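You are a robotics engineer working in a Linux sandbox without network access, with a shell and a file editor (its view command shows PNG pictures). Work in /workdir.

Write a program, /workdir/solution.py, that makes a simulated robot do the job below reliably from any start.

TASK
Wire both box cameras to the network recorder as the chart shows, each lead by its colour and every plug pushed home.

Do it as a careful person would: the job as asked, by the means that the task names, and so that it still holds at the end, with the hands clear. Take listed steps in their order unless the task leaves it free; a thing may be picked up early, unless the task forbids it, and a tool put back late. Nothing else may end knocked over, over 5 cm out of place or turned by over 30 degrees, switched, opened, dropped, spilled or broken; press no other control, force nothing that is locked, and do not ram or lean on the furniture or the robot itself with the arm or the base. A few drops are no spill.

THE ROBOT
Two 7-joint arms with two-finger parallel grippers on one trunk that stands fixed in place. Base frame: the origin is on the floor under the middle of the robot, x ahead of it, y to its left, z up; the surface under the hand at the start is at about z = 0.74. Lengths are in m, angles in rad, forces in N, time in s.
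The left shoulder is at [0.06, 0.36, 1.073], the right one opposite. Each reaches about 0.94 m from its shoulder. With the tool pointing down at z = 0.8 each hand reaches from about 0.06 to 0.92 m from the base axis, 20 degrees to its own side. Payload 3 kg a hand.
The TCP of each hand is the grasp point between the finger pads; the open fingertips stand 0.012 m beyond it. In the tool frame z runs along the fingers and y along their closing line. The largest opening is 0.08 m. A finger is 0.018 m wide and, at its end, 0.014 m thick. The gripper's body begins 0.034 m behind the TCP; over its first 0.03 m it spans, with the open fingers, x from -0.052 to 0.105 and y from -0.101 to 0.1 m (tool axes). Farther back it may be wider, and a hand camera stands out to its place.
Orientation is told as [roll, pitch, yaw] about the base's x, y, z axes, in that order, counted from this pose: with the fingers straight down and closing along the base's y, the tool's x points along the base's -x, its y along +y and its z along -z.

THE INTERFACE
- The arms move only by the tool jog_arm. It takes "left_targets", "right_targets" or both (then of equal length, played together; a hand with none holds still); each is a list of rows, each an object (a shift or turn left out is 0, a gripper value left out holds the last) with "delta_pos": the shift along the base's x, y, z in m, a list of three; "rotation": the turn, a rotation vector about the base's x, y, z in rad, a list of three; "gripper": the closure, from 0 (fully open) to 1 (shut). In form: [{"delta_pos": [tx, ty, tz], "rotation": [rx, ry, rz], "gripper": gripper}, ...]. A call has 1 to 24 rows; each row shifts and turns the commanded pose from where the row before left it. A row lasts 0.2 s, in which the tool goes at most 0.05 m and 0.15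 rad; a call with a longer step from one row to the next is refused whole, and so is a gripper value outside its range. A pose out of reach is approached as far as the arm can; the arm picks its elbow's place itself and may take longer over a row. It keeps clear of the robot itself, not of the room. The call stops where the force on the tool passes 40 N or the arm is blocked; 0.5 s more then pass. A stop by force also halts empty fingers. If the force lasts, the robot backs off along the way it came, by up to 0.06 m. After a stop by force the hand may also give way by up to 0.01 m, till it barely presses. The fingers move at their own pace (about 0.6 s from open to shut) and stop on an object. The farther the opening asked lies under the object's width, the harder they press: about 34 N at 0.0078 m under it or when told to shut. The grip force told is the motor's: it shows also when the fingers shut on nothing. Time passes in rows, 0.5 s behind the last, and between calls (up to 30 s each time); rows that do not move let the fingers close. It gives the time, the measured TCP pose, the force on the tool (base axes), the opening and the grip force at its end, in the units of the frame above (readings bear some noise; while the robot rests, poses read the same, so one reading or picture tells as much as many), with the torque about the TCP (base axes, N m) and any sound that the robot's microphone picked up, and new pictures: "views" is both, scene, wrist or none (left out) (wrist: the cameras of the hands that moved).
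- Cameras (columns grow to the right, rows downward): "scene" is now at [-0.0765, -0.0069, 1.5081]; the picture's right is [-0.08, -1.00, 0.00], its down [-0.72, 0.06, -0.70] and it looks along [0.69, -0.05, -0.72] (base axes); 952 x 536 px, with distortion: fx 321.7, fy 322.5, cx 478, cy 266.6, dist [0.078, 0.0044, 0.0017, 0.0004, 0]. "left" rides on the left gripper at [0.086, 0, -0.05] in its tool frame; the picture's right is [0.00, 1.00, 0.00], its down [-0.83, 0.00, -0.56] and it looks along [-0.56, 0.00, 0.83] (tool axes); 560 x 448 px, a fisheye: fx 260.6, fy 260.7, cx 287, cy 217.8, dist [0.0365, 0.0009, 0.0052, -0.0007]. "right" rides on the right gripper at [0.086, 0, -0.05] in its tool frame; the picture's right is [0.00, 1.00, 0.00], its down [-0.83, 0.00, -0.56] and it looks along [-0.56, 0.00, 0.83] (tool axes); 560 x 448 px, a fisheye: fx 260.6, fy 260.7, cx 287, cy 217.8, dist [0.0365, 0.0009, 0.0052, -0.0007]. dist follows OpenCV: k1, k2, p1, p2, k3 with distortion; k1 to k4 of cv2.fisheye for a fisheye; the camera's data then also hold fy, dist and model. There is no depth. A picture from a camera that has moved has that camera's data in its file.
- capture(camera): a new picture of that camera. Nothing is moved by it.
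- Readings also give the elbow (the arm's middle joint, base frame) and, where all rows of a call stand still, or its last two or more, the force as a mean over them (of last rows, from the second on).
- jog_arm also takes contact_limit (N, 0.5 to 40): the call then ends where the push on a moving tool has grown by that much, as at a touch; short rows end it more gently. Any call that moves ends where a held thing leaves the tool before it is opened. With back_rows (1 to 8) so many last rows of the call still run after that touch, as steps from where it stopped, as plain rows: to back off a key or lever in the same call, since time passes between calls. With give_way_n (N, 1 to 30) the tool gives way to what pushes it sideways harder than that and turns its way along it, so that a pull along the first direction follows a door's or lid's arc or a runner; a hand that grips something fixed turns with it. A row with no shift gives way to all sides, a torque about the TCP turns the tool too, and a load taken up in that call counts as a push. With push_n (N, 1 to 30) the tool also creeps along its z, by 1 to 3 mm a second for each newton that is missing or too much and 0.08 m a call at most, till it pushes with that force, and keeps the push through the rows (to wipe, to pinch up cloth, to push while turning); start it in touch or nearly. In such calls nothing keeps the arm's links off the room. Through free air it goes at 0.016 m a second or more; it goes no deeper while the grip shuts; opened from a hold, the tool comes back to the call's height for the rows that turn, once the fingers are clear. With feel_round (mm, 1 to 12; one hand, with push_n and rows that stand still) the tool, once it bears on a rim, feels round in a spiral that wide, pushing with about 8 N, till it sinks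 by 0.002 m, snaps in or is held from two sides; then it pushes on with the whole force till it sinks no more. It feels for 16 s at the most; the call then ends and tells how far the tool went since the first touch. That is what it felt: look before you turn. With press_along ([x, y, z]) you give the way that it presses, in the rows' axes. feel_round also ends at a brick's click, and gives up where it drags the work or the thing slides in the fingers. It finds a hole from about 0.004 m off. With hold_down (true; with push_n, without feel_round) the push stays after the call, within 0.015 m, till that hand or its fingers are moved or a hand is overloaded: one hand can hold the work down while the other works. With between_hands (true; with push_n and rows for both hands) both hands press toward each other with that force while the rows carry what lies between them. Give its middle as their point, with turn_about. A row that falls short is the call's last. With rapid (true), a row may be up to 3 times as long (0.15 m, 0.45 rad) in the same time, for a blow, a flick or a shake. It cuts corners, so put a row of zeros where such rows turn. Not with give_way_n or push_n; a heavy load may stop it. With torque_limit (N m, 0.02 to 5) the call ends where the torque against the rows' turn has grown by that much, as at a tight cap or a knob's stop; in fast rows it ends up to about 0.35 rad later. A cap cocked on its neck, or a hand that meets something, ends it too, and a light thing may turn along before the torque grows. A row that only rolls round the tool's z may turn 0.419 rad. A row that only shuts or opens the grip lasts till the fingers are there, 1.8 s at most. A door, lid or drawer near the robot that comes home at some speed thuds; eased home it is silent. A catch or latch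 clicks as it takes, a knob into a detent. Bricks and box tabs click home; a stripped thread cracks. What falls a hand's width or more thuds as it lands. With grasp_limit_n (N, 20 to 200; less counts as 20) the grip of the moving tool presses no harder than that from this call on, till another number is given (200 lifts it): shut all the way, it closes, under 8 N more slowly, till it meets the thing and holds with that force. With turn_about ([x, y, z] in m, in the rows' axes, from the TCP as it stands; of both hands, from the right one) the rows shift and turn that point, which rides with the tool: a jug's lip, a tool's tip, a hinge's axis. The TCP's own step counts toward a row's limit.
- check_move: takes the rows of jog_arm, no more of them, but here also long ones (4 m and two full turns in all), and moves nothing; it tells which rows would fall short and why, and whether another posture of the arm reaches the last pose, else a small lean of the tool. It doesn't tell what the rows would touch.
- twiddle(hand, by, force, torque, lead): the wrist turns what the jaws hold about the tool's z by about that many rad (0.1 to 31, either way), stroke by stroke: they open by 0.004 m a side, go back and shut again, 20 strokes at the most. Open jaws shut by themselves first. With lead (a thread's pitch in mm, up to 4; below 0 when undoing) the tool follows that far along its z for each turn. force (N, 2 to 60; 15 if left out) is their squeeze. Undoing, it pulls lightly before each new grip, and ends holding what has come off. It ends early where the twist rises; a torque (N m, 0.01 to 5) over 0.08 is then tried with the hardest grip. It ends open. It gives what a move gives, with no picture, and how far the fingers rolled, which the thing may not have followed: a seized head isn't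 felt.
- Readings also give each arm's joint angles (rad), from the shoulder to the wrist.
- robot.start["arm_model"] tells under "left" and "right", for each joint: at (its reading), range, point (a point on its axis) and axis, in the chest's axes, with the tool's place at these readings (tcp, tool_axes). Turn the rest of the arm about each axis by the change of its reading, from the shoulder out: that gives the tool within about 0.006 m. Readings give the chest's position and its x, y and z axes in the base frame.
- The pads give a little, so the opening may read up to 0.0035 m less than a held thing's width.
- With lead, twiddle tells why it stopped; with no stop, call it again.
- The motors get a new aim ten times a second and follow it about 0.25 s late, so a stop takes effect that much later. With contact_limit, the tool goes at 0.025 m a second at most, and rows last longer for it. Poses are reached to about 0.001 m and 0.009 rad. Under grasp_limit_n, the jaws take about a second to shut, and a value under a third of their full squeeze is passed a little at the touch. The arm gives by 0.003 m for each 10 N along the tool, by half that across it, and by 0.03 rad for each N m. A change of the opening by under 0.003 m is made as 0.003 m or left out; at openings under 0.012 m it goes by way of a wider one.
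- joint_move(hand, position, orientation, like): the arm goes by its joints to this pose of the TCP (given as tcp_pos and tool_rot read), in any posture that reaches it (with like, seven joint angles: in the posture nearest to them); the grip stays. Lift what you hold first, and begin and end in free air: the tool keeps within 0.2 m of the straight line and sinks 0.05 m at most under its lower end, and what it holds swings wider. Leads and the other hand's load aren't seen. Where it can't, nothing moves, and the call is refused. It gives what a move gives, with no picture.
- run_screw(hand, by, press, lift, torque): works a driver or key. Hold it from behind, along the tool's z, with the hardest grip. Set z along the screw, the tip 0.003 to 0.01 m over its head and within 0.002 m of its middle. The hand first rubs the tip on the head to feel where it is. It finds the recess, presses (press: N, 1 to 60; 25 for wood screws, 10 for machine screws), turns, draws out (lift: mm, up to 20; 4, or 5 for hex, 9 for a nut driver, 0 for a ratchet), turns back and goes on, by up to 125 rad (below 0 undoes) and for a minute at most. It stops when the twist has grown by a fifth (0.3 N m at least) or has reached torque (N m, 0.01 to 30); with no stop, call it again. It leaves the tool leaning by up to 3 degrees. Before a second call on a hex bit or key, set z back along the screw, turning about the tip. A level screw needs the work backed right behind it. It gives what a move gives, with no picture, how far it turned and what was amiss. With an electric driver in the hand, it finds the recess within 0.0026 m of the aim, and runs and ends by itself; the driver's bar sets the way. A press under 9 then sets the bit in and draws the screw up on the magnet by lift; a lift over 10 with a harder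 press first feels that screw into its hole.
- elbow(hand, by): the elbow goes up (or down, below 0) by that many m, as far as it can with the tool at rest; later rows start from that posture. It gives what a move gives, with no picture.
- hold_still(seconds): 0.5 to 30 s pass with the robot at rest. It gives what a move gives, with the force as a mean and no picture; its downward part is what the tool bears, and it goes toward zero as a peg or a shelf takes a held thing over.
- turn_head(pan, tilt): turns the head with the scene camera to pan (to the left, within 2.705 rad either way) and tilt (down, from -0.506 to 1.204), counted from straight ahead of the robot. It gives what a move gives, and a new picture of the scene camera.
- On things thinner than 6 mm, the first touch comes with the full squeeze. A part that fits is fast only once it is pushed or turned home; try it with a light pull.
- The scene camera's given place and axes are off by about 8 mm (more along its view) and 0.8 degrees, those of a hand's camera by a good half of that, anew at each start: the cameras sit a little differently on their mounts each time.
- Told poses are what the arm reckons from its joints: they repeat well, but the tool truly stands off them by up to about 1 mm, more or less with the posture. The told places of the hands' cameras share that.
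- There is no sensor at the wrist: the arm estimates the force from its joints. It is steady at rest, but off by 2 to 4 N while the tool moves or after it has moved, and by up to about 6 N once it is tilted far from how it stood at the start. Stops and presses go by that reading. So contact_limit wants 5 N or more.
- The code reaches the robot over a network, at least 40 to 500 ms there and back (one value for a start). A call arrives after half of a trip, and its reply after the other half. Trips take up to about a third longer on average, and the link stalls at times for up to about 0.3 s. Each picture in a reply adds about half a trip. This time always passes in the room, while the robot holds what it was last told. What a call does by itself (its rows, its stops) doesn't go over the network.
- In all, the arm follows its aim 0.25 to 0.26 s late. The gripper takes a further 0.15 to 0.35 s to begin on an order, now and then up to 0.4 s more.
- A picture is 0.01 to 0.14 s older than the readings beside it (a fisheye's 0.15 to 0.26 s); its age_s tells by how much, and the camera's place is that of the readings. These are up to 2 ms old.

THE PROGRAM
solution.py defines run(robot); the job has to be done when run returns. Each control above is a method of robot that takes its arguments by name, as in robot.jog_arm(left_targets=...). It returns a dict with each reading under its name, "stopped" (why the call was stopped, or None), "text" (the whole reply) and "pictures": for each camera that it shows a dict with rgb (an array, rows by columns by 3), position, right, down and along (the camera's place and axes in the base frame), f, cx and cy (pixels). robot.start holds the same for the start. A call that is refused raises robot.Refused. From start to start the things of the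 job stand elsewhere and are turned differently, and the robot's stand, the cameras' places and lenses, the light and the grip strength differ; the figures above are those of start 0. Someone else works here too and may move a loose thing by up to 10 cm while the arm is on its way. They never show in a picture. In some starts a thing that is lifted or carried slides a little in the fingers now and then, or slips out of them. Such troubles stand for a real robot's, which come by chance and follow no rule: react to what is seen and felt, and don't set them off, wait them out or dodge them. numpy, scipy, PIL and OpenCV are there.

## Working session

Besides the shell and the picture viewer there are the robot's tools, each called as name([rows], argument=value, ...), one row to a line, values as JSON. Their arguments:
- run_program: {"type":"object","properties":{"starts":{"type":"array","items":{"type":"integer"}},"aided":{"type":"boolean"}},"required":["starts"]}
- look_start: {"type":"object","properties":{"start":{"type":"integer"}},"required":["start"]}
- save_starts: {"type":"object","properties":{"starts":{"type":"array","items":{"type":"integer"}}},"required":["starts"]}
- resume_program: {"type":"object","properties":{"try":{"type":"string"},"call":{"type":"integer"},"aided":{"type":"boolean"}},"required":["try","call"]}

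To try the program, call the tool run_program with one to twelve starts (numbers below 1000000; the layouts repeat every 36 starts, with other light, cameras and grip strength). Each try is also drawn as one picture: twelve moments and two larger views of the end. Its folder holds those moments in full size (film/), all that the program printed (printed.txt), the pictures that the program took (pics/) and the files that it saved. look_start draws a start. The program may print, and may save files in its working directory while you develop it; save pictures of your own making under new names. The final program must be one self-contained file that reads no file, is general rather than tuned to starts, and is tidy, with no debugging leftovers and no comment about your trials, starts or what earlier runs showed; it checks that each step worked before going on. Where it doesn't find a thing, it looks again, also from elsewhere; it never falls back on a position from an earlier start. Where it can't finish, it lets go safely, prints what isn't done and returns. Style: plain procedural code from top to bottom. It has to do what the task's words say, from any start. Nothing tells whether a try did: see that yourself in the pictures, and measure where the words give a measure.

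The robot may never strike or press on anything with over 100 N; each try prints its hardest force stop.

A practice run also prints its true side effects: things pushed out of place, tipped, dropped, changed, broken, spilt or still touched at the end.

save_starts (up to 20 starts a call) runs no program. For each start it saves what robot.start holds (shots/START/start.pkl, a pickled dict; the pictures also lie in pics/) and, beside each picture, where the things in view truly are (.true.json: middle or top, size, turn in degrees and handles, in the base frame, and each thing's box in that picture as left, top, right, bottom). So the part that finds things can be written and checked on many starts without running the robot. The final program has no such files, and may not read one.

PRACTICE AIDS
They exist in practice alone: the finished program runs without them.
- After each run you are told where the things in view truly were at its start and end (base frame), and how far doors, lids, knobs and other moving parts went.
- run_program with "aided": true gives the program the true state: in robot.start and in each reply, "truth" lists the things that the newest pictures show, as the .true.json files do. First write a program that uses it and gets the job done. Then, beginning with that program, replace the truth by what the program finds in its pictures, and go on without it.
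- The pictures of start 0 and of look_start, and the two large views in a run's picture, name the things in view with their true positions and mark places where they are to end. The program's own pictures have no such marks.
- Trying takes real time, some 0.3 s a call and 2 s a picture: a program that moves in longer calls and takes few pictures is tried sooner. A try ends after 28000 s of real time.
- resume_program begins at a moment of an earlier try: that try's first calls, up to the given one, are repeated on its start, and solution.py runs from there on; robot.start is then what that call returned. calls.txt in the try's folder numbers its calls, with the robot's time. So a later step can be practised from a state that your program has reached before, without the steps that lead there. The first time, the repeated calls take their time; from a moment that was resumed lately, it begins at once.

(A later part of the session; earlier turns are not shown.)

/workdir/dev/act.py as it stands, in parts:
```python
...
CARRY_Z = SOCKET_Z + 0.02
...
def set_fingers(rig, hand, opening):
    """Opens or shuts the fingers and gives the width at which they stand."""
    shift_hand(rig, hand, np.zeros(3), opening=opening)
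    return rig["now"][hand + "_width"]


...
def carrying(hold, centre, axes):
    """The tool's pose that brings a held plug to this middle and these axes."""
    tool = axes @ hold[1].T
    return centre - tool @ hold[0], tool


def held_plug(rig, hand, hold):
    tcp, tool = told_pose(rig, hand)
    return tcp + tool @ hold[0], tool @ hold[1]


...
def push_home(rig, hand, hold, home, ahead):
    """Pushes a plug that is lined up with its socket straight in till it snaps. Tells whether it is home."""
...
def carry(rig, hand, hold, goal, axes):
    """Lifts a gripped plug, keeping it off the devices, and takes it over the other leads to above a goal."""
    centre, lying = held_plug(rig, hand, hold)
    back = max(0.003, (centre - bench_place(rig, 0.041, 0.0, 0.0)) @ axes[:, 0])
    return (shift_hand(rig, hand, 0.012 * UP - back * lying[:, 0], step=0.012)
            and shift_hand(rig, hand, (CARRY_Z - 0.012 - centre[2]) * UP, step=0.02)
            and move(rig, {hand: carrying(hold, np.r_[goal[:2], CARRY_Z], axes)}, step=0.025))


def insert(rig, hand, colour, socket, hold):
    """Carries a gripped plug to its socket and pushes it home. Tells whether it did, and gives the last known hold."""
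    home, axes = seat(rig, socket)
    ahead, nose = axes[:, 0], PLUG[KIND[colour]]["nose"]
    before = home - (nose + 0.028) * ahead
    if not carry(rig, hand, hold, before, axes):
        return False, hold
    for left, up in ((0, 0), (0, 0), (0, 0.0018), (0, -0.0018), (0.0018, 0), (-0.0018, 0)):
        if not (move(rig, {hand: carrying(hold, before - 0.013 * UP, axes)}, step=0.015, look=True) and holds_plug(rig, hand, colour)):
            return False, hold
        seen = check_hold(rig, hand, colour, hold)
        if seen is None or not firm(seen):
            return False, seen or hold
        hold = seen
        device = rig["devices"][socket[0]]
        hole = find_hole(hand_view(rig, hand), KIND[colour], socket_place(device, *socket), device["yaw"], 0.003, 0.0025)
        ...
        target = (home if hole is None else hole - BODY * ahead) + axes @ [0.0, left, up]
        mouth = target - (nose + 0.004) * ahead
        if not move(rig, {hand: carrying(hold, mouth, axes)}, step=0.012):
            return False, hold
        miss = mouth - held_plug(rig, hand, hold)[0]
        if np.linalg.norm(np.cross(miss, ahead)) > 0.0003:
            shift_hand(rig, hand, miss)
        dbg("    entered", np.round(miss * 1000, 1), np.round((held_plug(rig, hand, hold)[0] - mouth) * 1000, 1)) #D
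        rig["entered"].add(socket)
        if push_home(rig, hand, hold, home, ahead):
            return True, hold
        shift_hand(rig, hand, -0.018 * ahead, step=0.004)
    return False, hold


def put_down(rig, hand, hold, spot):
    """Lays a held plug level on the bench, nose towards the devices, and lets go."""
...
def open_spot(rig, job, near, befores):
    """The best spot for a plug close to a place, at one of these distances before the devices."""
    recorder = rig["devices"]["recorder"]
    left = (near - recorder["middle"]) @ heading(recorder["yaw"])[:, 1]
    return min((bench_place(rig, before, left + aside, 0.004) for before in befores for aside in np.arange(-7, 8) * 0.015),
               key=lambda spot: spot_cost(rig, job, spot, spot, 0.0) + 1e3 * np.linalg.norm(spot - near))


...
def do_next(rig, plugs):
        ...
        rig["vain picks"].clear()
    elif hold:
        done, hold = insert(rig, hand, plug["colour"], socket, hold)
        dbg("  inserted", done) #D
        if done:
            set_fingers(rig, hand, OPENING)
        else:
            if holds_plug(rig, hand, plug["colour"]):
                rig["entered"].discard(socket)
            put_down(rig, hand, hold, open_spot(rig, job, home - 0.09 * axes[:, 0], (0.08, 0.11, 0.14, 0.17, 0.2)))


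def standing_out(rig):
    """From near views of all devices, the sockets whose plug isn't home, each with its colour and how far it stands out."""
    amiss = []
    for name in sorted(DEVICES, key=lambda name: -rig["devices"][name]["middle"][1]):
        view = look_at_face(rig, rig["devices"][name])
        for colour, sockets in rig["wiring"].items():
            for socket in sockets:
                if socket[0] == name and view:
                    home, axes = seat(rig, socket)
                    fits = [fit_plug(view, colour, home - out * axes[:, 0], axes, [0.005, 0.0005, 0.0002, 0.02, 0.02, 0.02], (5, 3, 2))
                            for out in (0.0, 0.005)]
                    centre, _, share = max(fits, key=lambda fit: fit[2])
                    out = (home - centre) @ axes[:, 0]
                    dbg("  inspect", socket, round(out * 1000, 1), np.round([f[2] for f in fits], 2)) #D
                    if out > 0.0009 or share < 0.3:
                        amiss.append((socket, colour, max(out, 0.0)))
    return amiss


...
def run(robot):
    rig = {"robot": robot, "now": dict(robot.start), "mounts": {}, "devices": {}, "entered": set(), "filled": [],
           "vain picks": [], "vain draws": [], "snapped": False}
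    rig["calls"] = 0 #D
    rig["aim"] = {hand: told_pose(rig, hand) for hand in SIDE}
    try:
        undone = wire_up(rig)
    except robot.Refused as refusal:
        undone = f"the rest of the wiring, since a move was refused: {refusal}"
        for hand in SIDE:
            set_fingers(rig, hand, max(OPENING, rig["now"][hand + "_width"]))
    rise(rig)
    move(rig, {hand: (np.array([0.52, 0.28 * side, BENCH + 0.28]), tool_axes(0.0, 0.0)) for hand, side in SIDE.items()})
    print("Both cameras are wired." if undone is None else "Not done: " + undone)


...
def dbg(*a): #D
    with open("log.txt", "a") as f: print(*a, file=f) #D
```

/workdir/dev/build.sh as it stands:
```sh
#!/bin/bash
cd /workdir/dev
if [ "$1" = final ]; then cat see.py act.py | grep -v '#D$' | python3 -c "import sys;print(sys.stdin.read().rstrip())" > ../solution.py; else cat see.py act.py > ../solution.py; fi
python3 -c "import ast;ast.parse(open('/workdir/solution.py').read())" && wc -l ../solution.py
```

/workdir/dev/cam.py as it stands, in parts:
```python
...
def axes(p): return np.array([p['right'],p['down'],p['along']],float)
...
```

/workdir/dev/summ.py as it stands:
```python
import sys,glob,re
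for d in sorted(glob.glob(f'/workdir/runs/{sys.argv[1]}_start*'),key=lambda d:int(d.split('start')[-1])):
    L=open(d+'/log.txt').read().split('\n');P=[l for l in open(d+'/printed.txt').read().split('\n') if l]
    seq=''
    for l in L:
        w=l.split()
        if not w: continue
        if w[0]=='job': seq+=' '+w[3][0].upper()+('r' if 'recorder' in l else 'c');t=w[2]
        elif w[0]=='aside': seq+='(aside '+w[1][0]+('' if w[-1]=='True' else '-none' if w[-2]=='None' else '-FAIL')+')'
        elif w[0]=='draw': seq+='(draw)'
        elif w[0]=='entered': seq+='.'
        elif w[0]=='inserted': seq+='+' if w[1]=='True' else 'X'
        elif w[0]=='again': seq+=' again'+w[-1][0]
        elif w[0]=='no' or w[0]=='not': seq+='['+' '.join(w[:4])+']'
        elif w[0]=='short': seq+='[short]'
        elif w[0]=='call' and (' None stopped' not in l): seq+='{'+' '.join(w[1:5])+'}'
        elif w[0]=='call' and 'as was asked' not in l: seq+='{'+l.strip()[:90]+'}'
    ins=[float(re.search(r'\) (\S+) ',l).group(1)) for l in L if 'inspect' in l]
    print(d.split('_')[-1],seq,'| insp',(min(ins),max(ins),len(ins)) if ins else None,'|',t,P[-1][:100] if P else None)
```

run_program(starts=[58,67,68,70,36,37,38,39,40,41,42,43], aided=false)

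```text
start 58: the program ran to its end; ended at 327 s after 191 calls; force stops 0; side effects: none; picture: runs/020_start58/film.png
truly, at the start (base frame, m): blue network lead middle [0.537, 0.263, 0.742]; blue network plug middle [0.703, 0.357, 0.746], turned -109.0 degrees; blue network plug middle [0.612, 0.087, 0.746], turned -109.0 degrees; red power lead middle [0.617, 0.214, 0.743]; red power plug middle [0.674, 0.31, 0.746], turned -74.0 degrees; red power plug middle [0.716, 0.161, 0.746], turned -74.0 degrees; yellow network lead middle [0.569, -0.17, 0.743]; yellow network plug middle [0.699, -0.309, 0.746], turned -89.0 degrees; yellow network plug middle [0.694, -0.024, 0.746], turned -88.0 degrees; green power lead middle [0.554, -0.114, 0.743]; green power plug middle [0.657, -0.153, 0.746], turned -66.0 degrees; green power plug middle [0.598, -0.01, 0.746], turned -67.0 degrees
truly, at the end (base frame, m): blue network lead middle [0.652, 0.16, 0.753]; blue network plug middle [0.767, 0.332, 0.78], turned -90.0 degrees; blue network plug middle [0.766, -0.014, 0.78], turned -90.0 degrees; red power lead middle [0.685, 0.213, 0.769]; red power plug middle [0.765, 0.29, 0.78], turned -90.0 degrees; red power plug middle [0.765, 0.136, 0.78], turned -90.0 degrees; yellow network lead middle [0.672, -0.125, 0.759]; yellow network plug middle [0.767, -0.31, 0.78], turned -90.0 degrees; yellow network plug middle [0.767, 0.086, 0.78], turned -90.0 degrees; green power lead middle [0.687, -0.189, 0.763]; green power plug middle [0.765, -0.268, 0.78], turned -89.0 degrees; green power plug middle [0.765, -0.114, 0.78], turned -90.0 degrees; sensor block middle [0.588, -0.469, 0.75], turned -98.0 degrees; sensor cradle middle [0.678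, -0.469, 0.749], turned -80.0 degrees; camera board middle [0.778, -0.474, 0.756], turned -90.0 degrees; dome base middle [0.64, -0.598, 0.756], turned -65.0 degrees
Both cameras are wired.

start 67: the program ran to its end; ended at 327 s after 180 calls; force stops 0; side effects: none; picture: runs/020_start67/film.png
truly, at the start (base frame, m): blue network lead middle [0.54, 0.191, 0.742]; blue network plug middle [0.655, 0.343, 0.746], turned -86.0 degrees; blue network plug middle [0.677, 0.059, 0.746], turned -86.0 degrees; red power lead middle [0.55, 0.197, 0.743]; red power plug middle [0.63, 0.276, 0.746], turned -89.0 degrees; red power plug middle [0.632, 0.12, 0.746], turned -89.0 degrees; yellow network lead middle [0.554, -0.171, 0.742]; yellow network plug middle [0.672, -0.321, 0.746], turned -94.0 degrees; yellow network plug middle [0.689, -0.037, 0.746], turned -94.0 degrees; green power lead middle [0.594, -0.117, 0.743]; green power plug middle [0.704, -0.14, 0.746], turned -58.0 degrees; green power plug middle [0.622, -0.008, 0.747], turned -58.0 degrees; sensor block middle [0.588, -0.469, 0.75], turned -98.0 degrees; sensor cradle middle [0.678, -0.469, 0.749], turned -80.0 degrees
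truly, at the end (base frame, m): blue network lead middle [0.652, 0.161, 0.754]; blue network plug middle [0.766, 0.332, 0.78], turned -90.0 degrees; blue network plug middle [0.767, -0.013, 0.78], turned -90.0 degrees; red power lead middle [0.685, 0.213, 0.769]; red power plug middle [0.765, 0.29, 0.78], turned -90.0 degrees; red power plug middle [0.765, 0.136, 0.78], turned -90.0 degrees; yellow network lead middle [0.665, -0.112, 0.755]; yellow network plug middle [0.767, -0.31, 0.78], turned -90.0 degrees; yellow network plug middle [0.766, 0.086, 0.78], turned -90.0 degrees; green power lead middle [0.685, -0.191, 0.77]; green power plug middle [0.765, -0.268, 0.78], turned -90.0 degrees; green power plug middle [0.765, -0.114, 0.78], turned -89.0 degrees; sensor block middle [0.588, -0.469, 0.75], turned -98.0 degrees; sensor cradle middle [0.678, -0.469, 0.749], turned -80.0 degrees; camera board middle [0.778, -0.474, 0.756], turned -90.0 degrees; dome base middle [0.64, -0.598, 0.756], turned -65.0 degrees
Both cameras are wired.

start 68: the program ran to its end; ended at 325 s after 164 calls; force stops 0; side effects: none; picture: runs/020_start68/film.png
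truly, at the start (base frame, m): blue network lead middle [0.535, 0.251, 0.742]; blue network plug middle [0.697, 0.351, 0.746], turned -107.0 degrees; blue network plug middle [0.615, 0.078, 0.746], turned -107.0 degrees; red power lead middle [0.605, 0.246, 0.743]; red power plug middle [0.705, 0.295, 0.746], turned -108.0 degrees; red power plug middle [0.658, 0.148, 0.746], turned -108.0 degrees; yellow network lead middle [0.549, -0.217, 0.742]; yellow network plug middle [0.678, -0.357, 0.746], turned -89.0 degrees; yellow network plug middle [0.675, -0.073, 0.746], turned -89.0 degrees; green power lead middle [0.627, -0.191, 0.743]; green power plug middle [0.685, -0.287, 0.746], turned -105.0 degrees; green power plug middle [0.725, -0.137, 0.746], turned -105.0 degrees; sensor block middle [0.588, -0.469, 0.75], turned -98.0 degrees; sensor cradle middle [0.678, -0.469, 0.749], turned -80.0 degrees
truly, at the end (base frame, m): blue network lead middle [0.652, 0.161, 0.754]; blue network plug middle [0.767, 0.332, 0.78], turned -90.0 degrees; blue network plug middle [0.767, -0.014, 0.78], turned -90.0 degrees; red power lead middle [0.684, 0.213, 0.771]; red power plug middle [0.765, 0.29, 0.78], turned -90.0 degrees; red power plug middle [0.765, 0.136, 0.78], turned -90.0 degrees; yellow network lead middle [0.665, -0.112, 0.755]; yellow network plug middle [0.766, -0.31, 0.78], turned -90.0 degrees; yellow network plug middle [0.767, 0.086, 0.78], turned -90.0 degrees; green power lead middle [0.685, -0.191, 0.768]; green power plug middle [0.765, -0.268, 0.78], turned -90.0 degrees; green power plug middle [0.765, -0.114, 0.78], turned -90.0 degrees; sensor block middle [0.588, -0.469, 0.75], turned -98.0 degrees; sensor cradle middle [0.678, -0.469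, 0.749], turned -80.0 degrees; camera board middle [0.778, -0.474, 0.756], turned -90.0 degrees; dome base middle [0.64, -0.598, 0.756], turned -65.0 degrees
Both cameras are wired.

start 70: the program ran to its end; ended at 393 s after 232 calls; force stops 0; side effects: none; picture: runs/020_start70/film.png
truly, at the start (base frame, m): blue network lead middle [0.557, 0.125, 0.743]; blue network plug middle [0.724, 0.22, 0.746], turned -108.0 degrees; blue network plug middle [0.63, -0.052, 0.747], turned -108.0 degrees; red power lead middle [0.619, -0.034, 0.743]; red power plug middle [0.651, 0.073, 0.746], turned -61.0 degrees; red power plug middle [0.727, -0.062, 0.746], turned -60.0 degrees; yellow network lead middle [0.545, -0.338, 0.743]; yellow network plug middle [0.705, -0.428, 0.746], turned -69.0 degrees; yellow network plug middle [0.627, -0.16, 0.747], turned -69.0 degrees; green power lead middle [0.576, -0.162, 0.743]; green power plug middle [0.629, -0.26, 0.746], turned -107.0 degrees; green power plug middle [0.676, -0.111, 0.746], turned -107.0 degrees; wiring chart middle [0.988, -0.075, 0.873], turned -91.0 degrees
truly, at the end (base frame, m): blue network lead middle [0.651, 0.057, 0.754]; blue network plug middle [0.766, 0.232, 0.78], turned -90.0 degrees; blue network plug middle [0.767, -0.114, 0.78], turned -90.0 degrees; red power lead middle [0.685, 0.113, 0.769]; red power plug middle [0.765, 0.19, 0.78], turned -90.0 degrees; red power plug middle [0.765, 0.036, 0.78], turned -90.0 degrees; yellow network lead middle [0.665, -0.213, 0.754]; yellow network plug middle [0.767, -0.41, 0.78], turned -90.0 degrees; yellow network plug middle [0.767, -0.013, 0.78], turned -90.0 degrees; green power lead middle [0.684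, -0.29, 0.773]; green power plug middle [0.765, -0.368, 0.781], turned -90.0 degrees; green power plug middle [0.764, -0.214, 0.781], turned -90.0 degrees; sensor block middle [0.588, -0.569, 0.75], turned -98.0 degrees; sensor cradle middle [0.678, -0.569, 0.749], turned -80.0 degrees
Both cameras are wired.

start 36: the program ran to its end; ended at 404 s after 197 calls; force stops 0; side effects: none; picture: runs/020_start36/film.png
truly, at the start (base frame, m): blue network lead middle [0.552, 0.155, 0.742]; blue network plug middle [0.627, 0.33, 0.746], turned -71.0 degrees; blue network plug middle [0.718, 0.06, 0.746], turned -71.0 degrees; red power lead middle [0.624, 0.21, 0.743]; red power plug middle [0.702, 0.291, 0.746], turned -88.0 degrees; red power plug middle [0.709, 0.136, 0.746], turned -87.0 degrees; yellow network lead middle [0.588, -0.212, 0.742]; yellow network plug middle [0.751, -0.31, 0.746], turned -72.0 degrees; yellow network plug middle [0.667, -0.037, 0.746], turned -74.0 degrees; green power lead middle [0.525, -0.047, 0.744]; green power plug middle [0.585, -0.14, 0.747], turned -103.0 degrees; green power plug middle [0.623, 0.007, 0.746], turned -104.0 degrees
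truly, at the end (base frame, m): blue network lead middle [0.651, 0.161, 0.754]; blue network plug middle [0.766, 0.332, 0.78], turned -90.0 degrees; blue network plug middle [0.767, -0.013, 0.78], turned -90.0 degrees; red power lead middle [0.685, 0.214, 0.766]; red power plug middle [0.765, 0.29, 0.78], turned -90.0 degrees; red power plug middle [0.764, 0.136, 0.779], turned -90.0 degrees; yellow network lead middle [0.665, -0.112, 0.755]; yellow network plug middle [0.767, -0.31, 0.78], turned -90.0 degrees; yellow network plug middle [0.767, 0.086, 0.78], turned -90.0 degrees; green power lead middle [0.685, -0.19, 0.769]; green power plug middle [0.765, -0.268, 0.78], turned -90.0 degrees; green power plug middle [0.765, -0.114, 0.78], turned -90.0 degrees; sensor block middle [0.588, -0.469, 0.75], turned -98.0 degrees; sensor cradle middle [0.678, -0.469, 0.749], turned -80.0 degrees; camera board middle [0.778, -0.474, 0.756], turned -90.0 degrees; dome base middle [0.64, -0.598, 0.756], turned -65.0 degrees
Both cameras are wired.

start 37: the program ran to its end; ended at 312 s after 181 calls; force stops 0; side effects: none; picture: runs/020_start37/film.png
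truly, at the start (base frame, m): blue network lead middle [0.547, 0.125, 0.743]; blue network plug middle [0.665, 0.275, 0.746], turned -87.0 degrees; blue network plug middle [0.682, -0.01, 0.747], turned -87.0 degrees; red power lead middle [0.667, 0.041, 0.743]; red power plug middle [0.762, 0.101, 0.746], turned -102.0 degrees; red power plug middle [0.73, -0.051, 0.746], turned -102.0 degrees; yellow network lead middle [0.597, -0.265, 0.742]; yellow network plug middle [0.71, -0.418, 0.746], turned -95.0 degrees; yellow network plug middle [0.736, -0.135, 0.746], turned -95.0 degrees; green power lead middle [0.639, -0.225, 0.743]; green power plug middle [0.686, -0.327, 0.746], turned -111.0 degrees; green power plug middle [0.742, -0.183, 0.746], turned -111.0 degrees; sensor block middle [0.588, -0.569, 0.75], turned -98.0 degrees
truly, at the end (base frame, m): blue network lead middle [0.651, 0.061, 0.754]; blue network plug middle [0.766, 0.232, 0.78], turned -90.0 degrees; blue network plug middle [0.767, -0.113, 0.78], turned -90.0 degrees; red power lead middle [0.685, 0.113, 0.767]; red power plug middle [0.765, 0.19, 0.78], turned -90.0 degrees; red power plug middle [0.765, 0.036, 0.78], turned -90.0 degrees; yellow network lead middle [0.665, -0.213, 0.754]; yellow network plug middle [0.767, -0.41, 0.78], turned -90.0 degrees; yellow network plug middle [0.766, -0.013, 0.78], turned -90.0 degrees; green power lead middle [0.685, -0.291, 0.77]; green power plug middle [0.765, -0.368, 0.78], turned -90.0 degrees; green power plug middle [0.765, -0.214, 0.78], turned -90.0 degrees; sensor block middle [0.588, -0.569, 0.75], turned -98.0 degrees; sensor cradle middle [0.678, -0.569, 0.749], turned -80.0 degrees
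Both cameras are wired.

start 38: the program ran to its end; ended at 390 s after 201 calls; force stops 0; side effects: none; picture: runs/020_start38/film.png
truly, at the start (base frame, m): blue network lead middle [0.577, 0.188, 0.743]; blue network plug middle [0.693, 0.338, 0.746], turned -85.0 degrees; blue network plug middle [0.718, 0.055, 0.746], turned -89.0 degrees; red power lead middle [0.571, 0.116, 0.743]; red power plug middle [0.66, 0.185, 0.746], turned -96.0 degrees; red power plug middle [0.644, 0.032, 0.746], turned -96.0 degrees; yellow network lead middle [0.577, -0.13, 0.742]; yellow network plug middle [0.66, -0.302, 0.746], turned -106.0 degrees; yellow network plug middle [0.739, -0.028, 0.746], turned -106.0 degrees; green power lead middle [0.583, -0.175, 0.743]; green power plug middle [0.679, -0.233, 0.746], turned -77.0 degrees; green power plug middle [0.644, -0.082, 0.746], turned -77.0 degrees
truly, at the end (base frame, m): blue network lead middle [0.651, 0.16, 0.754]; blue network plug middle [0.766, 0.332, 0.78], turned -90.0 degrees; blue network plug middle [0.766, -0.014, 0.78], turned -90.0 degrees; red power lead middle [0.684, 0.213, 0.771]; red power plug middle [0.764, 0.29, 0.781], turned -90.0 degrees; red power plug middle [0.765, 0.136, 0.78], turned -90.0 degrees; yellow network lead middle [0.665, -0.113, 0.754]; yellow network plug middle [0.766, -0.31, 0.78], turned -90.0 degrees; yellow network plug middle [0.767, 0.086, 0.78], turned -90.0 degrees; green power lead middle [0.685, -0.191, 0.768]; green power plug middle [0.765, -0.268, 0.78], turned -89.0 degrees; green power plug middle [0.765, -0.114, 0.78], turned -90.0 degrees; sensor block middle [0.588, -0.469, 0.75], turned -98.0 degrees; sensor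 cradle middle [0.678, -0.469, 0.749], turned -80.0 degrees; camera board middle [0.778, -0.474, 0.756], turned -90.0 degrees; dome base middle [0.64, -0.598, 0.756], turned -65.0 degrees
Both cameras are wired.

start 39: the program ran to its end; ended at 338 s after 179 calls; force stops 0; side effects: none; picture: runs/020_start39/film.png
truly, at the start (base frame, m): blue network lead middle [0.529, 0.28, 0.743]; blue network plug middle [0.609, 0.455, 0.746], turned -72.0 degrees; blue network plug middle [0.691, 0.182, 0.746], turned -74.0 degrees; red power lead middle [0.598, 0.199, 0.743]; red power plug middle [0.666, 0.287, 0.746], turned -82.0 degrees; red power plug middle [0.689, 0.134, 0.746], turned -82.0 degrees; yellow network lead middle [0.544, -0.046, 0.742]; yellow network plug middle [0.624, -0.219, 0.746], turned -107.0 degrees; yellow network plug middle [0.707, 0.054, 0.746], turned -107.0 degrees; green power lead middle [0.63, -0.068, 0.743]; green power plug middle [0.686, -0.164, 0.746], turned -106.0 degrees; green power plug middle [0.729, -0.015, 0.746], turned -106.0 degrees
truly, at the end (base frame, m): blue network lead middle [0.652, 0.26, 0.754]; blue network plug middle [0.766, 0.432, 0.78], turned -90.0 degrees; blue network plug middle [0.766, 0.086, 0.78], turned -90.0 degrees; red power lead middle [0.684, 0.313, 0.77]; red power plug middle [0.764, 0.39, 0.78], turned -90.0 degrees; red power plug middle [0.765, 0.236, 0.78], turned -90.0 degrees; yellow network lead middle [0.665, -0.013, 0.754]; yellow network plug middle [0.767, -0.21, 0.78], turned -90.0 degrees; yellow network plug middle [0.766, 0.186, 0.78], turned -90.0 degrees; green power lead middle [0.685, -0.091, 0.771]; green power plug middle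 [0.765, -0.168, 0.78], turned -90.0 degrees; green power plug middle [0.764, -0.014, 0.781], turned -90.0 degrees; sensor block middle [0.588, -0.369, 0.75], turned -98.0 degrees; sensor cradle middle [0.678, -0.369, 0.749], turned -80.0 degrees; dome base middle [0.64, -0.498, 0.756], turned -65.0 degrees; camera board middle [0.778, -0.374, 0.756], turned -90.0 degrees
Both cameras are wired.

start 40: the program ran to its end; ended at 318 s after 178 calls; force stops 0; side effects: none; picture: runs/020_start40/film.png
truly, at the start (base frame, m): blue network lead middle [0.527, 0.135, 0.742]; blue network plug middle [0.602, 0.311, 0.746], turned -72.0 degrees; blue network plug middle [0.693, 0.04, 0.746], turned -72.0 degrees; red power lead middle [0.618, 0.131, 0.743]; red power plug middle [0.663, 0.233, 0.746], turned -68.0 degrees; red power plug middle [0.723, 0.09, 0.746], turned -67.0 degrees; yellow network lead middle [0.536, -0.176, 0.742]; yellow network plug middle [0.678, -0.303, 0.746], turned -83.0 degrees; yellow network plug middle [0.645, -0.02, 0.746], turned -83.0 degrees; green power lead middle [0.613, -0.147, 0.743]; green power plug middle [0.671, -0.243, 0.746], turned -105.0 degrees; green power plug middle [0.71, -0.093, 0.746], turned -105.0 degrees; sensor block middle [0.588, -0.469, 0.75], turned -98.0 degrees; sensor cradle middle [0.678, -0.469, 0.749], turned -80.0 degrees; camera board middle [0.778, -0.474, 0.756], turned -90.0 degrees; dome base middle [0.64, -0.598, 0.756], turned -65.0 degrees
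truly, at the end (base frame, m): blue network lead middle [0.652, 0.161, 0.754]; blue network plug middle [0.766, 0.332, 0.78], turned -90.0 degrees; blue network plug middle [0.766, -0.014, 0.78], turned -90.0 degrees; red power lead middle [0.685, 0.213, 0.769]; red power plug middle [0.765, 0.29, 0.78], turned -90.0 degrees; red power plug middle [0.765, 0.136, 0.78], turned -90.0 degrees; yellow network lead middle [0.665, -0.112, 0.755]; yellow network plug middle [0.767, -0.31, 0.78], turned -90.0 degrees; yellow network plug middle [0.766, 0.086, 0.78], turned -90.0 degrees; green power lead middle [0.685, -0.191, 0.77]; green power plug middle [0.765, -0.268, 0.78], turned -89.0 degrees; green power plug middle [0.765, -0.114, 0.781], turned -89.0 degrees; sensor block middle [0.588, -0.469, 0.75], turned -98.0 degrees; sensor cradle middle [0.678, -0.469, 0.749], turned -80.0 degrees; camera board middle [0.778, -0.474, 0.756], turned -90.0 degrees; dome base middle [0.64, -0.598, 0.756], turned -65.0 degrees
Both cameras are wired.

start 41: the program ran to its end; ended at 335 s after 179 calls; force stops 0; side effects: none; picture: runs/020_start41/film.png
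truly, at the start (base frame, m): blue network lead middle [0.535, 0.27, 0.742]; blue network plug middle [0.68, 0.395, 0.746], turned -98.0 degrees; blue network plug middle [0.642, 0.112, 0.746], turned -98.0 degrees; red power lead middle [0.639, 0.287, 0.743]; red power plug middle [0.732, 0.35, 0.746], turned -100.0 degrees; red power plug middle [0.705, 0.197, 0.746], turned -100.0 degrees; yellow network lead middle [0.496, -0.074, 0.742]; yellow network plug middle [0.59, -0.24, 0.746], turned -102.0 degrees; yellow network plug middle [0.651, 0.038, 0.746], turned -102.0 degrees; green power lead middle [0.638, -0.059, 0.743]; green power plug middle [0.7, -0.151, 0.746], turned -102.0 degrees; green power plug middle [0.733, 0.0, 0.746], turned -102.0 degrees; sensor block middle [0.588, -0.419, 0.75], turned -98.0 degrees; sensor cradle middle [0.678, -0.419, 0.749], turned -80.0 degrees; camera board middle [0.778, -0.424, 0.756], turned -90.0 degrees
truly, at the end (base frame, m): blue network lead middle [0.652, 0.211, 0.754]; blue network plug middle [0.767, 0.382, 0.78], turned -90.0 degrees; blue network plug middle [0.767, 0.036, 0.78], turned -90.0 degrees; red power lead middle [0.685, 0.263, 0.77]; red power plug middle [0.765, 0.34, 0.78], turned -90.0 degrees; red power plug middle [0.765, 0.186, 0.78], turned -90.0 degrees; yellow network lead middle [0.665, -0.062, 0.755]; yellow network plug middle [0.767, -0.26, 0.78], turned -90.0 degrees; yellow network plug middle [0.766, 0.136, 0.78], turned -90.0 degrees; green power lead middle [0.685, -0.141, 0.77]; green power plug middle [0.765, -0.218, 0.78], turned -90.0 degrees; green power plug middle [0.764, -0.064, 0.781], turned -90.0 degrees; sensor block middle [0.588, -0.419, 0.75], turned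 -98.0 degrees; sensor cradle middle [0.678, -0.419, 0.749], turned -80.0 degrees; camera board middle [0.778, -0.424, 0.756], turned -90.0 degrees; dome base middle [0.64, -0.548, 0.756], turned -65.0 degrees
Both cameras are wired.

start 42: the program ran to its end; ended at 304 s after 180 calls; force stops 0; side effects: none; picture: runs/020_start42/film.png
truly, at the start (base frame, m): blue network lead middle [0.547, 0.17, 0.742]; blue network plug middle [0.665, 0.32, 0.746], turned -86.0 degrees; blue network plug middle [0.682, 0.035, 0.746], turned -86.0 degrees; red power lead middle [0.556, 0.163, 0.743]; red power plug middle [0.653, 0.219, 0.746], turned -104.0 degrees; red power plug middle [0.616, 0.068, 0.746], turned -104.0 degrees; yellow network lead middle [0.488, -0.127, 0.742]; yellow network plug middle [0.546, -0.308, 0.746], turned -114.0 degrees; yellow network plug middle [0.663, -0.048, 0.746], turned -114.0 degrees; green power lead middle [0.59, -0.192, 0.743]; green power plug middle [0.647, -0.289, 0.746], turned -106.0 degrees; green power plug middle [0.689, -0.139, 0.746], turned -106.0 degrees; sensor block middle [0.588, -0.519, 0.75], turned -98.0 degrees; sensor cradle middle [0.678, -0.519, 0.749], turned -80.0 degrees; camera board middle [0.778, -0.524, 0.756], turned -90.0 degrees
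truly, at the end (base frame, m): blue network lead middle [0.651, 0.111, 0.754]; blue network plug middle [0.766, 0.282, 0.78], turned -90.0 degrees; blue network plug middle [0.767, -0.063, 0.78], turned -90.0 degrees; red power lead middle [0.684, 0.163, 0.771]; red power plug middle [0.765, 0.24, 0.78], turned -90.0 degrees; red power plug middle [0.764, 0.086, 0.781], turned -90.0 degrees; yellow network lead middle [0.665, -0.162, 0.755]; yellow network plug middle [0.767, -0.36, 0.78], turned -90.0 degrees; yellow network plug middle [0.766, 0.036, 0.78], turned -90.0 degrees; green power lead middle [0.685, -0.241, 0.769]; green power plug middle [0.765, -0.318, 0.78], turned -90.0 degrees; green power plug middle [0.765, -0.164, 0.78], turned -90.0 degrees; sensor block middle [0.588, -0.519, 0.75], turned -98.0 degrees; sensor cradle middle [0.678, -0.519, 0.749], turned -80.0 degrees; camera board middle [0.778, -0.524, 0.756], turned -90.0 degrees
Both cameras are wired.

start 43: the program ran to its end; ended at 338 s after 163 calls; force stops 0; side effects: none; picture: runs/020_start43/film.png
truly, at the start (base frame, m): blue network lead middle [0.551, 0.232, 0.742]; blue network plug middle [0.713, 0.332, 0.746], turned -107.0 degrees; blue network plug middle [0.631, 0.059, 0.746], turned -107.0 degrees; red power lead middle [0.629, 0.129, 0.743]; red power plug middle [0.701, 0.201, 0.746], turned -83.0 degrees; red power plug middle [0.719, 0.047, 0.746], turned -83.0 degrees; yellow network lead middle [0.539, -0.177, 0.742]; yellow network plug middle [0.642, -0.338, 0.746], turned -99.0 degrees; yellow network plug middle [0.687, -0.057, 0.746], turned -99.0 degrees; green power lead middle [0.655, -0.223, 0.743]; green power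 plug middle [0.741, -0.295, 0.746], turned -86.0 degrees; green power plug middle [0.73, -0.14, 0.746], turned -86.0 degrees; sensor block middle [0.588, -0.469, 0.75], turned -98.0 degrees; sensor cradle middle [0.678, -0.469, 0.749], turned -80.0 degrees; camera board middle [0.778, -0.474, 0.756], turned -90.0 degrees; dome base middle [0.64, -0.598, 0.756], turned -65.0 degrees
truly, at the end (base frame, m): blue network lead middle [0.651, 0.161, 0.754]; blue network plug middle [0.767, 0.332, 0.78], turned -90.0 degrees; blue network plug middle [0.767, -0.014, 0.78], turned -90.0 degrees; red power lead middle [0.685, 0.227, 0.771]; red power plug middle [0.764, 0.29, 0.781], turned -90.0 degrees; red power plug middle [0.765, 0.136, 0.78], turned -90.0 degrees; yellow network lead middle [0.665, -0.113, 0.755]; yellow network plug middle [0.767, -0.31, 0.78], turned -90.0 degrees; yellow network plug middle [0.766, 0.086, 0.78], turned -90.0 degrees; green power lead middle [0.685, -0.191, 0.767]; green power plug middle [0.765, -0.268, 0.78], turned -90.0 degrees; green power plug middle [0.765, -0.114, 0.78], turned -90.0 degrees; sensor block middle [0.588, -0.469, 0.75], turned -98.0 degrees; sensor cradle middle [0.678, -0.469, 0.749], turned -80.0 degrees; camera board middle [0.778, -0.474, 0.756], turned -90.0 degrees; dome base middle [0.64, -0.598, 0.756], turned -65.0 degrees
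Both cameras are wired.
```

```bash
cd /workdir/dev; python3 summ.py 020; grep -c chart ../runs/020_*/log.txt | tr '\n' ' '; grep -h "^    pushed" ../runs/020_*/log.txt ../runs/016_*/log.txt | awk '{print $2,$4}' | sort | uniq -c
```

```text
start36  Rc.+ Rr.[short]+ Gr.+[short] Gc.+ Bc.+ Yc(draw) Yc.+ Br(aside y) Br.+ Yr.+ | insp (-1.4, 0.4, 8) | 348.0 Both cameras are wired.
start37  Gr.+ Gc.+ Rc.+ Rr(aside b) Rr.+ Bc.+ Yc.+ Yr.+ Br.+ | insp (-1.0, -0.1, 8) | 265.6 Both cameras are wired.
start38  Gr.+ Gc.+ Rr(aside b) Rr(aside b) Rr.+ Rc.+ Bc.+ Yc.+ Yr.+ Br.+ | insp (-1.3, 0.1, 8) | 334.1 Both cameras are wired.
start39  Gc.+ Gr.+ Rc.+ Rr(aside b) Rr.+ Yc.+ Yr.+ Bc.+ Br.+ | insp (-1.0, -0.4, 8) | 289.6 Both cameras are wired.
start40  Rr.+ Rc.+ Gr.+ Gc.+ Bc.+ Yc.+ Br(aside y) Br.+ Yr.+ | insp (-2.3, -0.2, 8) | 270.9 Both cameras are wired.
start41  Rc.+ Rr.+ Gr.+ Gc.+ Bc.+ Br(aside y) Br.+ Yc.+ Yr.+ | insp (-0.6, 0.8, 8) | 284.4 Both cameras are wired.
start42  Gr.+ Gc.+ Rr.+ Rc.+ Bc.+ Yc.+ Br(aside y) Br.+ Yr.+ | insp (-1.2, 0.5, 8) | 260.4 Both cameras are wired.
start43  Gc.+ Gr.+ Rr.+ Rc.+ Yc.+ Bc.+ Br.+ Yr.+ | insp (-1.4, -0.2, 8) | 281.6 Both cameras are wired.
start58  Rc.+ Rr.+ Gr.+ Gc.+ Bc.+ Yc(draw) Yc.+ Br(aside y) Br.+ Yr.+ | insp (-2.7, -0.4, 8) | 280.5 Both cameras are wired.
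start67  Rr.+ Rc.+ Gc.+ Gr.+ Yc.+ Bc.+ Br(aside y) Br.+ Yr.+ | insp (-1.0, -0.4, 8) | 277.2 Both cameras are wired.
start68  Gc.+ Gr.+ Rr.+ Rc.+ Yc.+ Bc.+ Br.+ Yr.+ | insp (-0.8, 0.2, 8) | 270.2 Both cameras are wired.
start70  Gr(aside y) Gr(aside y) Gr.+ Gc.+ Rr(aside b) Rr(aside b) Rr.+ Rc.+ Yc.+ Yr.+ Br.+ Bc.+ | insp (-1.5, -0.3, 8) | 350.6 Both cameras are wired.
../runs/020_start36/log.txt:1 ../runs/020_start37/log.txt:1 ../runs/020_start38/log.txt:1 ../runs/020_start39/log.txt:1 ../runs/020_start40/log.txt:1 ../runs/020_start41/log.txt:1 ../runs/020_start42/log.txt:1 ../runs/020_start43/log.txt:1 ../runs/020_start58/log.txt:1 ../runs/020_start67/log.txt:1 ../runs/020_start68/log.txt:1 ../runs/020_start70/log.txt:1       2 26 False
    191 26 True
      1 32 False
      1 32 True
```

View /workdir/runs/020_start43/film.png

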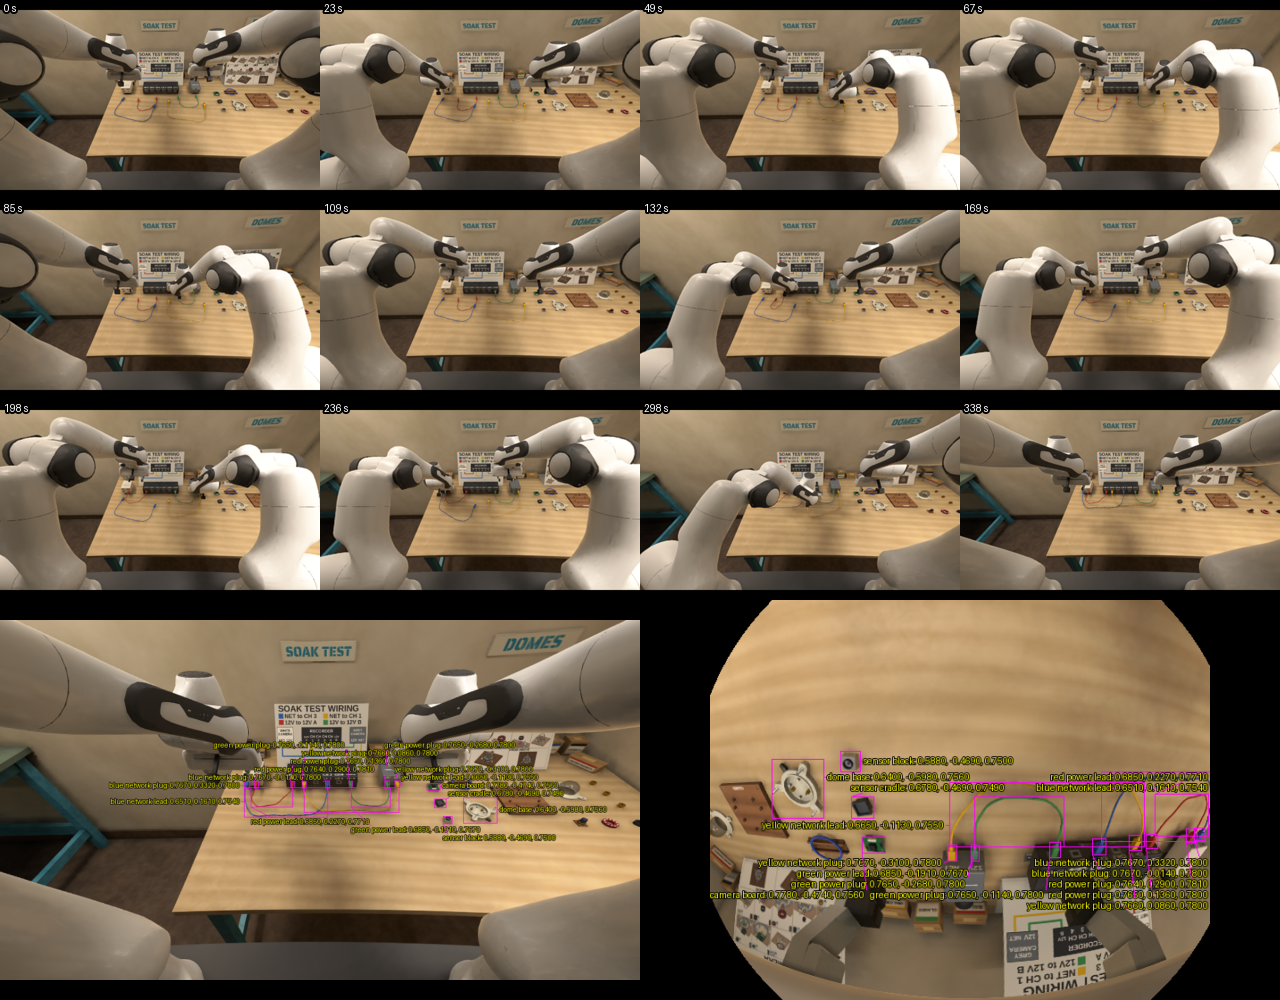

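```bash
cd /workdir/dev; grep -B6 -A9 "pushed 26 .* False" ../runs/020_*/log.txt ../runs/016_*/log.txt | cut -c9-200; grep -B3 -A3 short ../runs/020_start36/log.txt | cut -c1-200;  grep -A3 "  aside" ../runs/020_start70/log.txt ../runs/020_start38/log.txt | grep "aside\|job" | cut -c9-170
```

```text
020_start43/log.txt-job 64 141.6 red [0.709 0.222 0.746] -0.39 ('white camera', '12V') (0, False, 0, 0) set()
020_start43/log.txt-    near [0.7084 0.2231 0.7464] -0.4 0.85
020_start43/log.txt-    grasp [0.7047 0.2246 0.7549] [-0.01 -0.21 -0.4 ] 0.0122 41.9
020_start43/log.txt-    hold [ 0.5  0.  -0.9] [ 0.    -0.128 -0.   ] [0.78 0.78 0.88 0.76]
020_start43/log.txt-    hole [-0.   0.4  0. ]
020_start43/log.txt-    entered [-0.5  0.3 -0.5] [ 0.6 -0.3 -0.4]
020_start43/log.txt:    pushed 26 8.2 False [-5.7, 0.8, 2.1]
020_start43/log.txt-    pushed 32 -0.1 True [1.1, 1.1, -1.0]
020_start43/log.txt-    press -0.1 [-4.9, 1.3, 1.1]
020_start43/log.txt-    press -0.0 [-8.2, 1.5, 2.2]
020_start43/log.txt-    press -0.1 [-14.6, 1.9, 4.2]
020_start43/log.txt-  inserted True
020_start43/log.txt-survey 4 [('blue', [0.631, 0.059], -0.29, 0.89), ('blue', [0.712, 0.333], -0.23, 0.79), ('yellow', [0.639, -0.337], -0.18, 0.85), ('yellow', [0.685, -0.056], -0.16, 0.75)]
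020_start43/log.txt-job 84 177.5 yellow [ 0.639 -0.337  0.746] -0.18 ('grey camera', 'NET') (0, True, 0, np.float64(0.1177710814243639)) set()
020_start43/log.txt-    near [ 0.6406 -0.3377  0.7464] -0.16 0.89
020_start43/log.txt-    grasp [ 0.6367 -0.3371  0.7549] [ 0.01 -0.21 -0.16] 0.0142 42.4

016_start65/log.txt-job 47 87.8 green [ 0.593 -0.059  0.746] 0.07 ('recorder', '12V B') (0, False, 0, np.float64(0.027708854220703155)) set()
016_start65/log.txt-    near [ 0.5898 -0.0561  0.7464] 0.07 0.85
016_start65/log.txt-    grasp [ 0.5858 -0.0564  0.7549] [ 0.01 -0.2   0.07] 0.012 44.1
016_start65/log.txt-    hold [ 0.7  0.1 -1.1] [ 0.    -0.114 -0.006] [0.68 0.68 0.62 0.71]
016_start65/log.txt-    hole [ 0.   0.9 -0.1]
016_start65/log.txt-    entered [0.5 0.5 0.5] [0.1 0.5 0.9]
016_start65/log.txt:    pushed 26 3.4 False [-0.9, -1.7, -0.4]
016_start65/log.txt-    pushed 32 1.1 False [2.0, -1.2, -0.9]
016_start65/log.txt-    press 1.1 [-4.3, -1.4, -0.9]
016_start65/log.txt-    press 1.1 [-7.4, -1.7, -0.5]
016_start65/log.txt-    press 1.2 [-11.9, -2.4, 2.6]
016_start65/log.txt-  inserted True
016_start65/log.txt-survey 3 [('blue', [0.659, 0.004], 0.23, 0.78), ('blue', [0.599, 0.281], 0.2, 0.64), ('yellow', [0.663, -0.384], 0.15, 0.88), ('yellow', [0.68, -0.13], 0.38, 0.74), ('green
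016_start65/log.txt-job 68 120.7 green [ 0.586 -0.258  0.746] -0.93 ('grey camera', '12V') (0, False, 2, 0) {'yellow'}
016_start65/log.txt-    near [ 0.5843 -0.2577  0.7464] -0.95 0.83
016_start65/log.txt-    grasp [ 0.5819 -0.2545  0.7549] [ 0.01 -0.2  -0.94] 0.012 44.2
    press -5.2 [-3.0, -0.4, 2.0]
    press -5.2 [-5.2, -0.3, 2.3]
    press -5.2 [-9.5, 1.8, 4.0]
      short left [0.767  0.1354 0.7888] [0.77289988 0.13536167 0.7888    ]
    press -5.3 [-15.3, 2.3, 5.4]
  inserted True
survey 2 [('blue', [0.715, 0.057], 0.32, 0.86), ('blue', [0.627, 0.328], 0.34, 0.85), ('yellow', [0.749, -0.31], 0.28, 0.85), ('yellow', [0.664, -0.038], 0.32, 0.82), ('green', [0.584, -0.139], -0.25,
--
    press -2.8 [-10.2, -3.4, 1.2]
    press -2.7 [-16.3, -3.2, 2.3]
  inserted True
      short left [0.694  0.1898 0.9596] [0.68893186 0.19003365 0.96      ]
survey 2 []
survey 3 [('blue', [0.712, 0.054], 0.38, 0.88), ('blue', [0.627, 0.327], 0.38, 0.74), ('yellow', [0.749, -0.311], 0.26, 0.92), ('yellow', [0.664, -0.038], 0.35, 0.76), ('green', [0.573, -0.194], -0.97
job 69 151.2 green [ 0.573 -0.194  0.746] -0.97 ('grey camera', '12V') (0, False, 0, 0) set()
020_start70/log.txt:  aside yellow [ 0.626 -0.161  0.746] [ 0.593 -0.161  0.744] right True
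020_start70/log.txt-job 27 62.3 green [ 0.677 -0.111  0.746] -0.3 ('recorder', '12V B') (0, False, 2, np.float64(0.0032279691308509106)) {'yellow'}
020_start70/log.txt:  aside yellow [ 0.593 -0.156  0.746] [ 0.508 -0.142  0.744] right True
020_start70/log.txt-job 44 88.1 green [ 0.677 -0.112  0.746] -0.31 ('recorder', '12V B') (0, False, 0, np.float64(0.0029274734195220697)) set()
020_start70/log.txt:  aside blue [ 0.63  -0.052  0.746] [ 0.568 -0.097  0.744] right True
020_start70/log.txt-job 99 174.2 red [ 0.73  -0.062  0.746] 0.51 ('recorder', '12V A') (0, False, 1, np.float64(0.027804815617715514)) set()
020_start70/log.txt:  aside blue [0.723 0.22  0.746] [0.593 0.22  0.744] left True
020_start70/log.txt-job 115 197.3 red [ 0.73  -0.062  0.746] 0.5 ('recorder', '12V A') (0, False, 0, np.float64(0.027662737948906613)) set()
020_start38/log.txt:  aside blue [0.715 0.054 0.746] [0.593 0.099 0.744] left True
020_start38/log.txt-job 63 132.7 red [0.643 0.031 0.746] -0.09 ('recorder', '12V A') (0, False, 2, np.float64(0.029485399866310824)) {'blue'}
020_start38/log.txt:  aside blue [0.592 0.098 0.746] [0.508 0.143 0.744] left True
020_start38/log.txt-job 80 160.7 red [0.643 0.031 0.746] -0.1 ('recorder', '12V A') (0, False, 0, np.float64(0.029195549901767093)) set()
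```

```bash
cd /workdir/dev; python3 - <<'E'
s=open('act.py').read()
s=s.replace('''        rig["entered"].add(socket)
        if push_home(rig, hand, hold, home, ahead):
            return True, hold
''','''        done = push_home(rig, hand, hold, home, ahead)
        rig["entered"][socket] = rig["snapped"]
        if done:
            return True, hold
''')
s=s.replace('''rig["entered"].discard(socket)''','''rig["entered"].pop(socket, None)''')
s=s.replace('''"entered": set()''','''"entered": {}''')
s=s.replace('''if out > 0.0009 or share < 0.3:''','''if out > 0.0009 or share < 0.3 or not rig["entered"][socket]:''')
s=s.replace('''carrying(hold, np.r_[goal[:2], CARRY_Z], axes)}, step=0.025))''','''carrying(hold, np.r_[goal[:2], CARRY_Z], axes)}, step=0.005, contact_limit=18))''')
s=s.replace('''            put_down(rig, hand, hold, open_spot(rig, job, home - 0.09 * axes[:, 0], (0.08, 0.11, 0.14, 0.17, 0.2)))''','''            near = held_plug(rig, hand, hold)[0] - 0.05 * axes[:, 0]
            put_down(rig, hand, hold, open_spot(rig, job, near, (0.08, 0.11, 0.14, 0.17, 0.2)))''')
open('act.py','w').write(s)
E
./build.sh
python3 - <<'E'
s=open('/workdir/solution.py').read()
s=s.replace('''    if not carry(rig, hand, hold, before, axes):
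        return False, hold
''','''    if socket not in rig.setdefault("dropped", set()):
        rig["dropped"].add(socket)
        f = np.random.default_rng(rig["calls"]).choice([0.3, 0.7, 1.0])
        carry(rig, hand, hold, f * before + (1 - f) * held_plug(rig, hand, hold)[0], axes)
        set_fingers(rig, hand, 0.027)
        set_fingers(rig, hand, 0.0)
        dbg("    DROP", f)
        return False, hold
    if not carry(rig, hand, hold, before, axes):
        return False, hold
''')
open('/workdir/solution.py','w').write(s)
E
grep -n "DROP" ../solution.py
```

```text
1103 ../solution.py
797:        dbg("    DROP", f)
```

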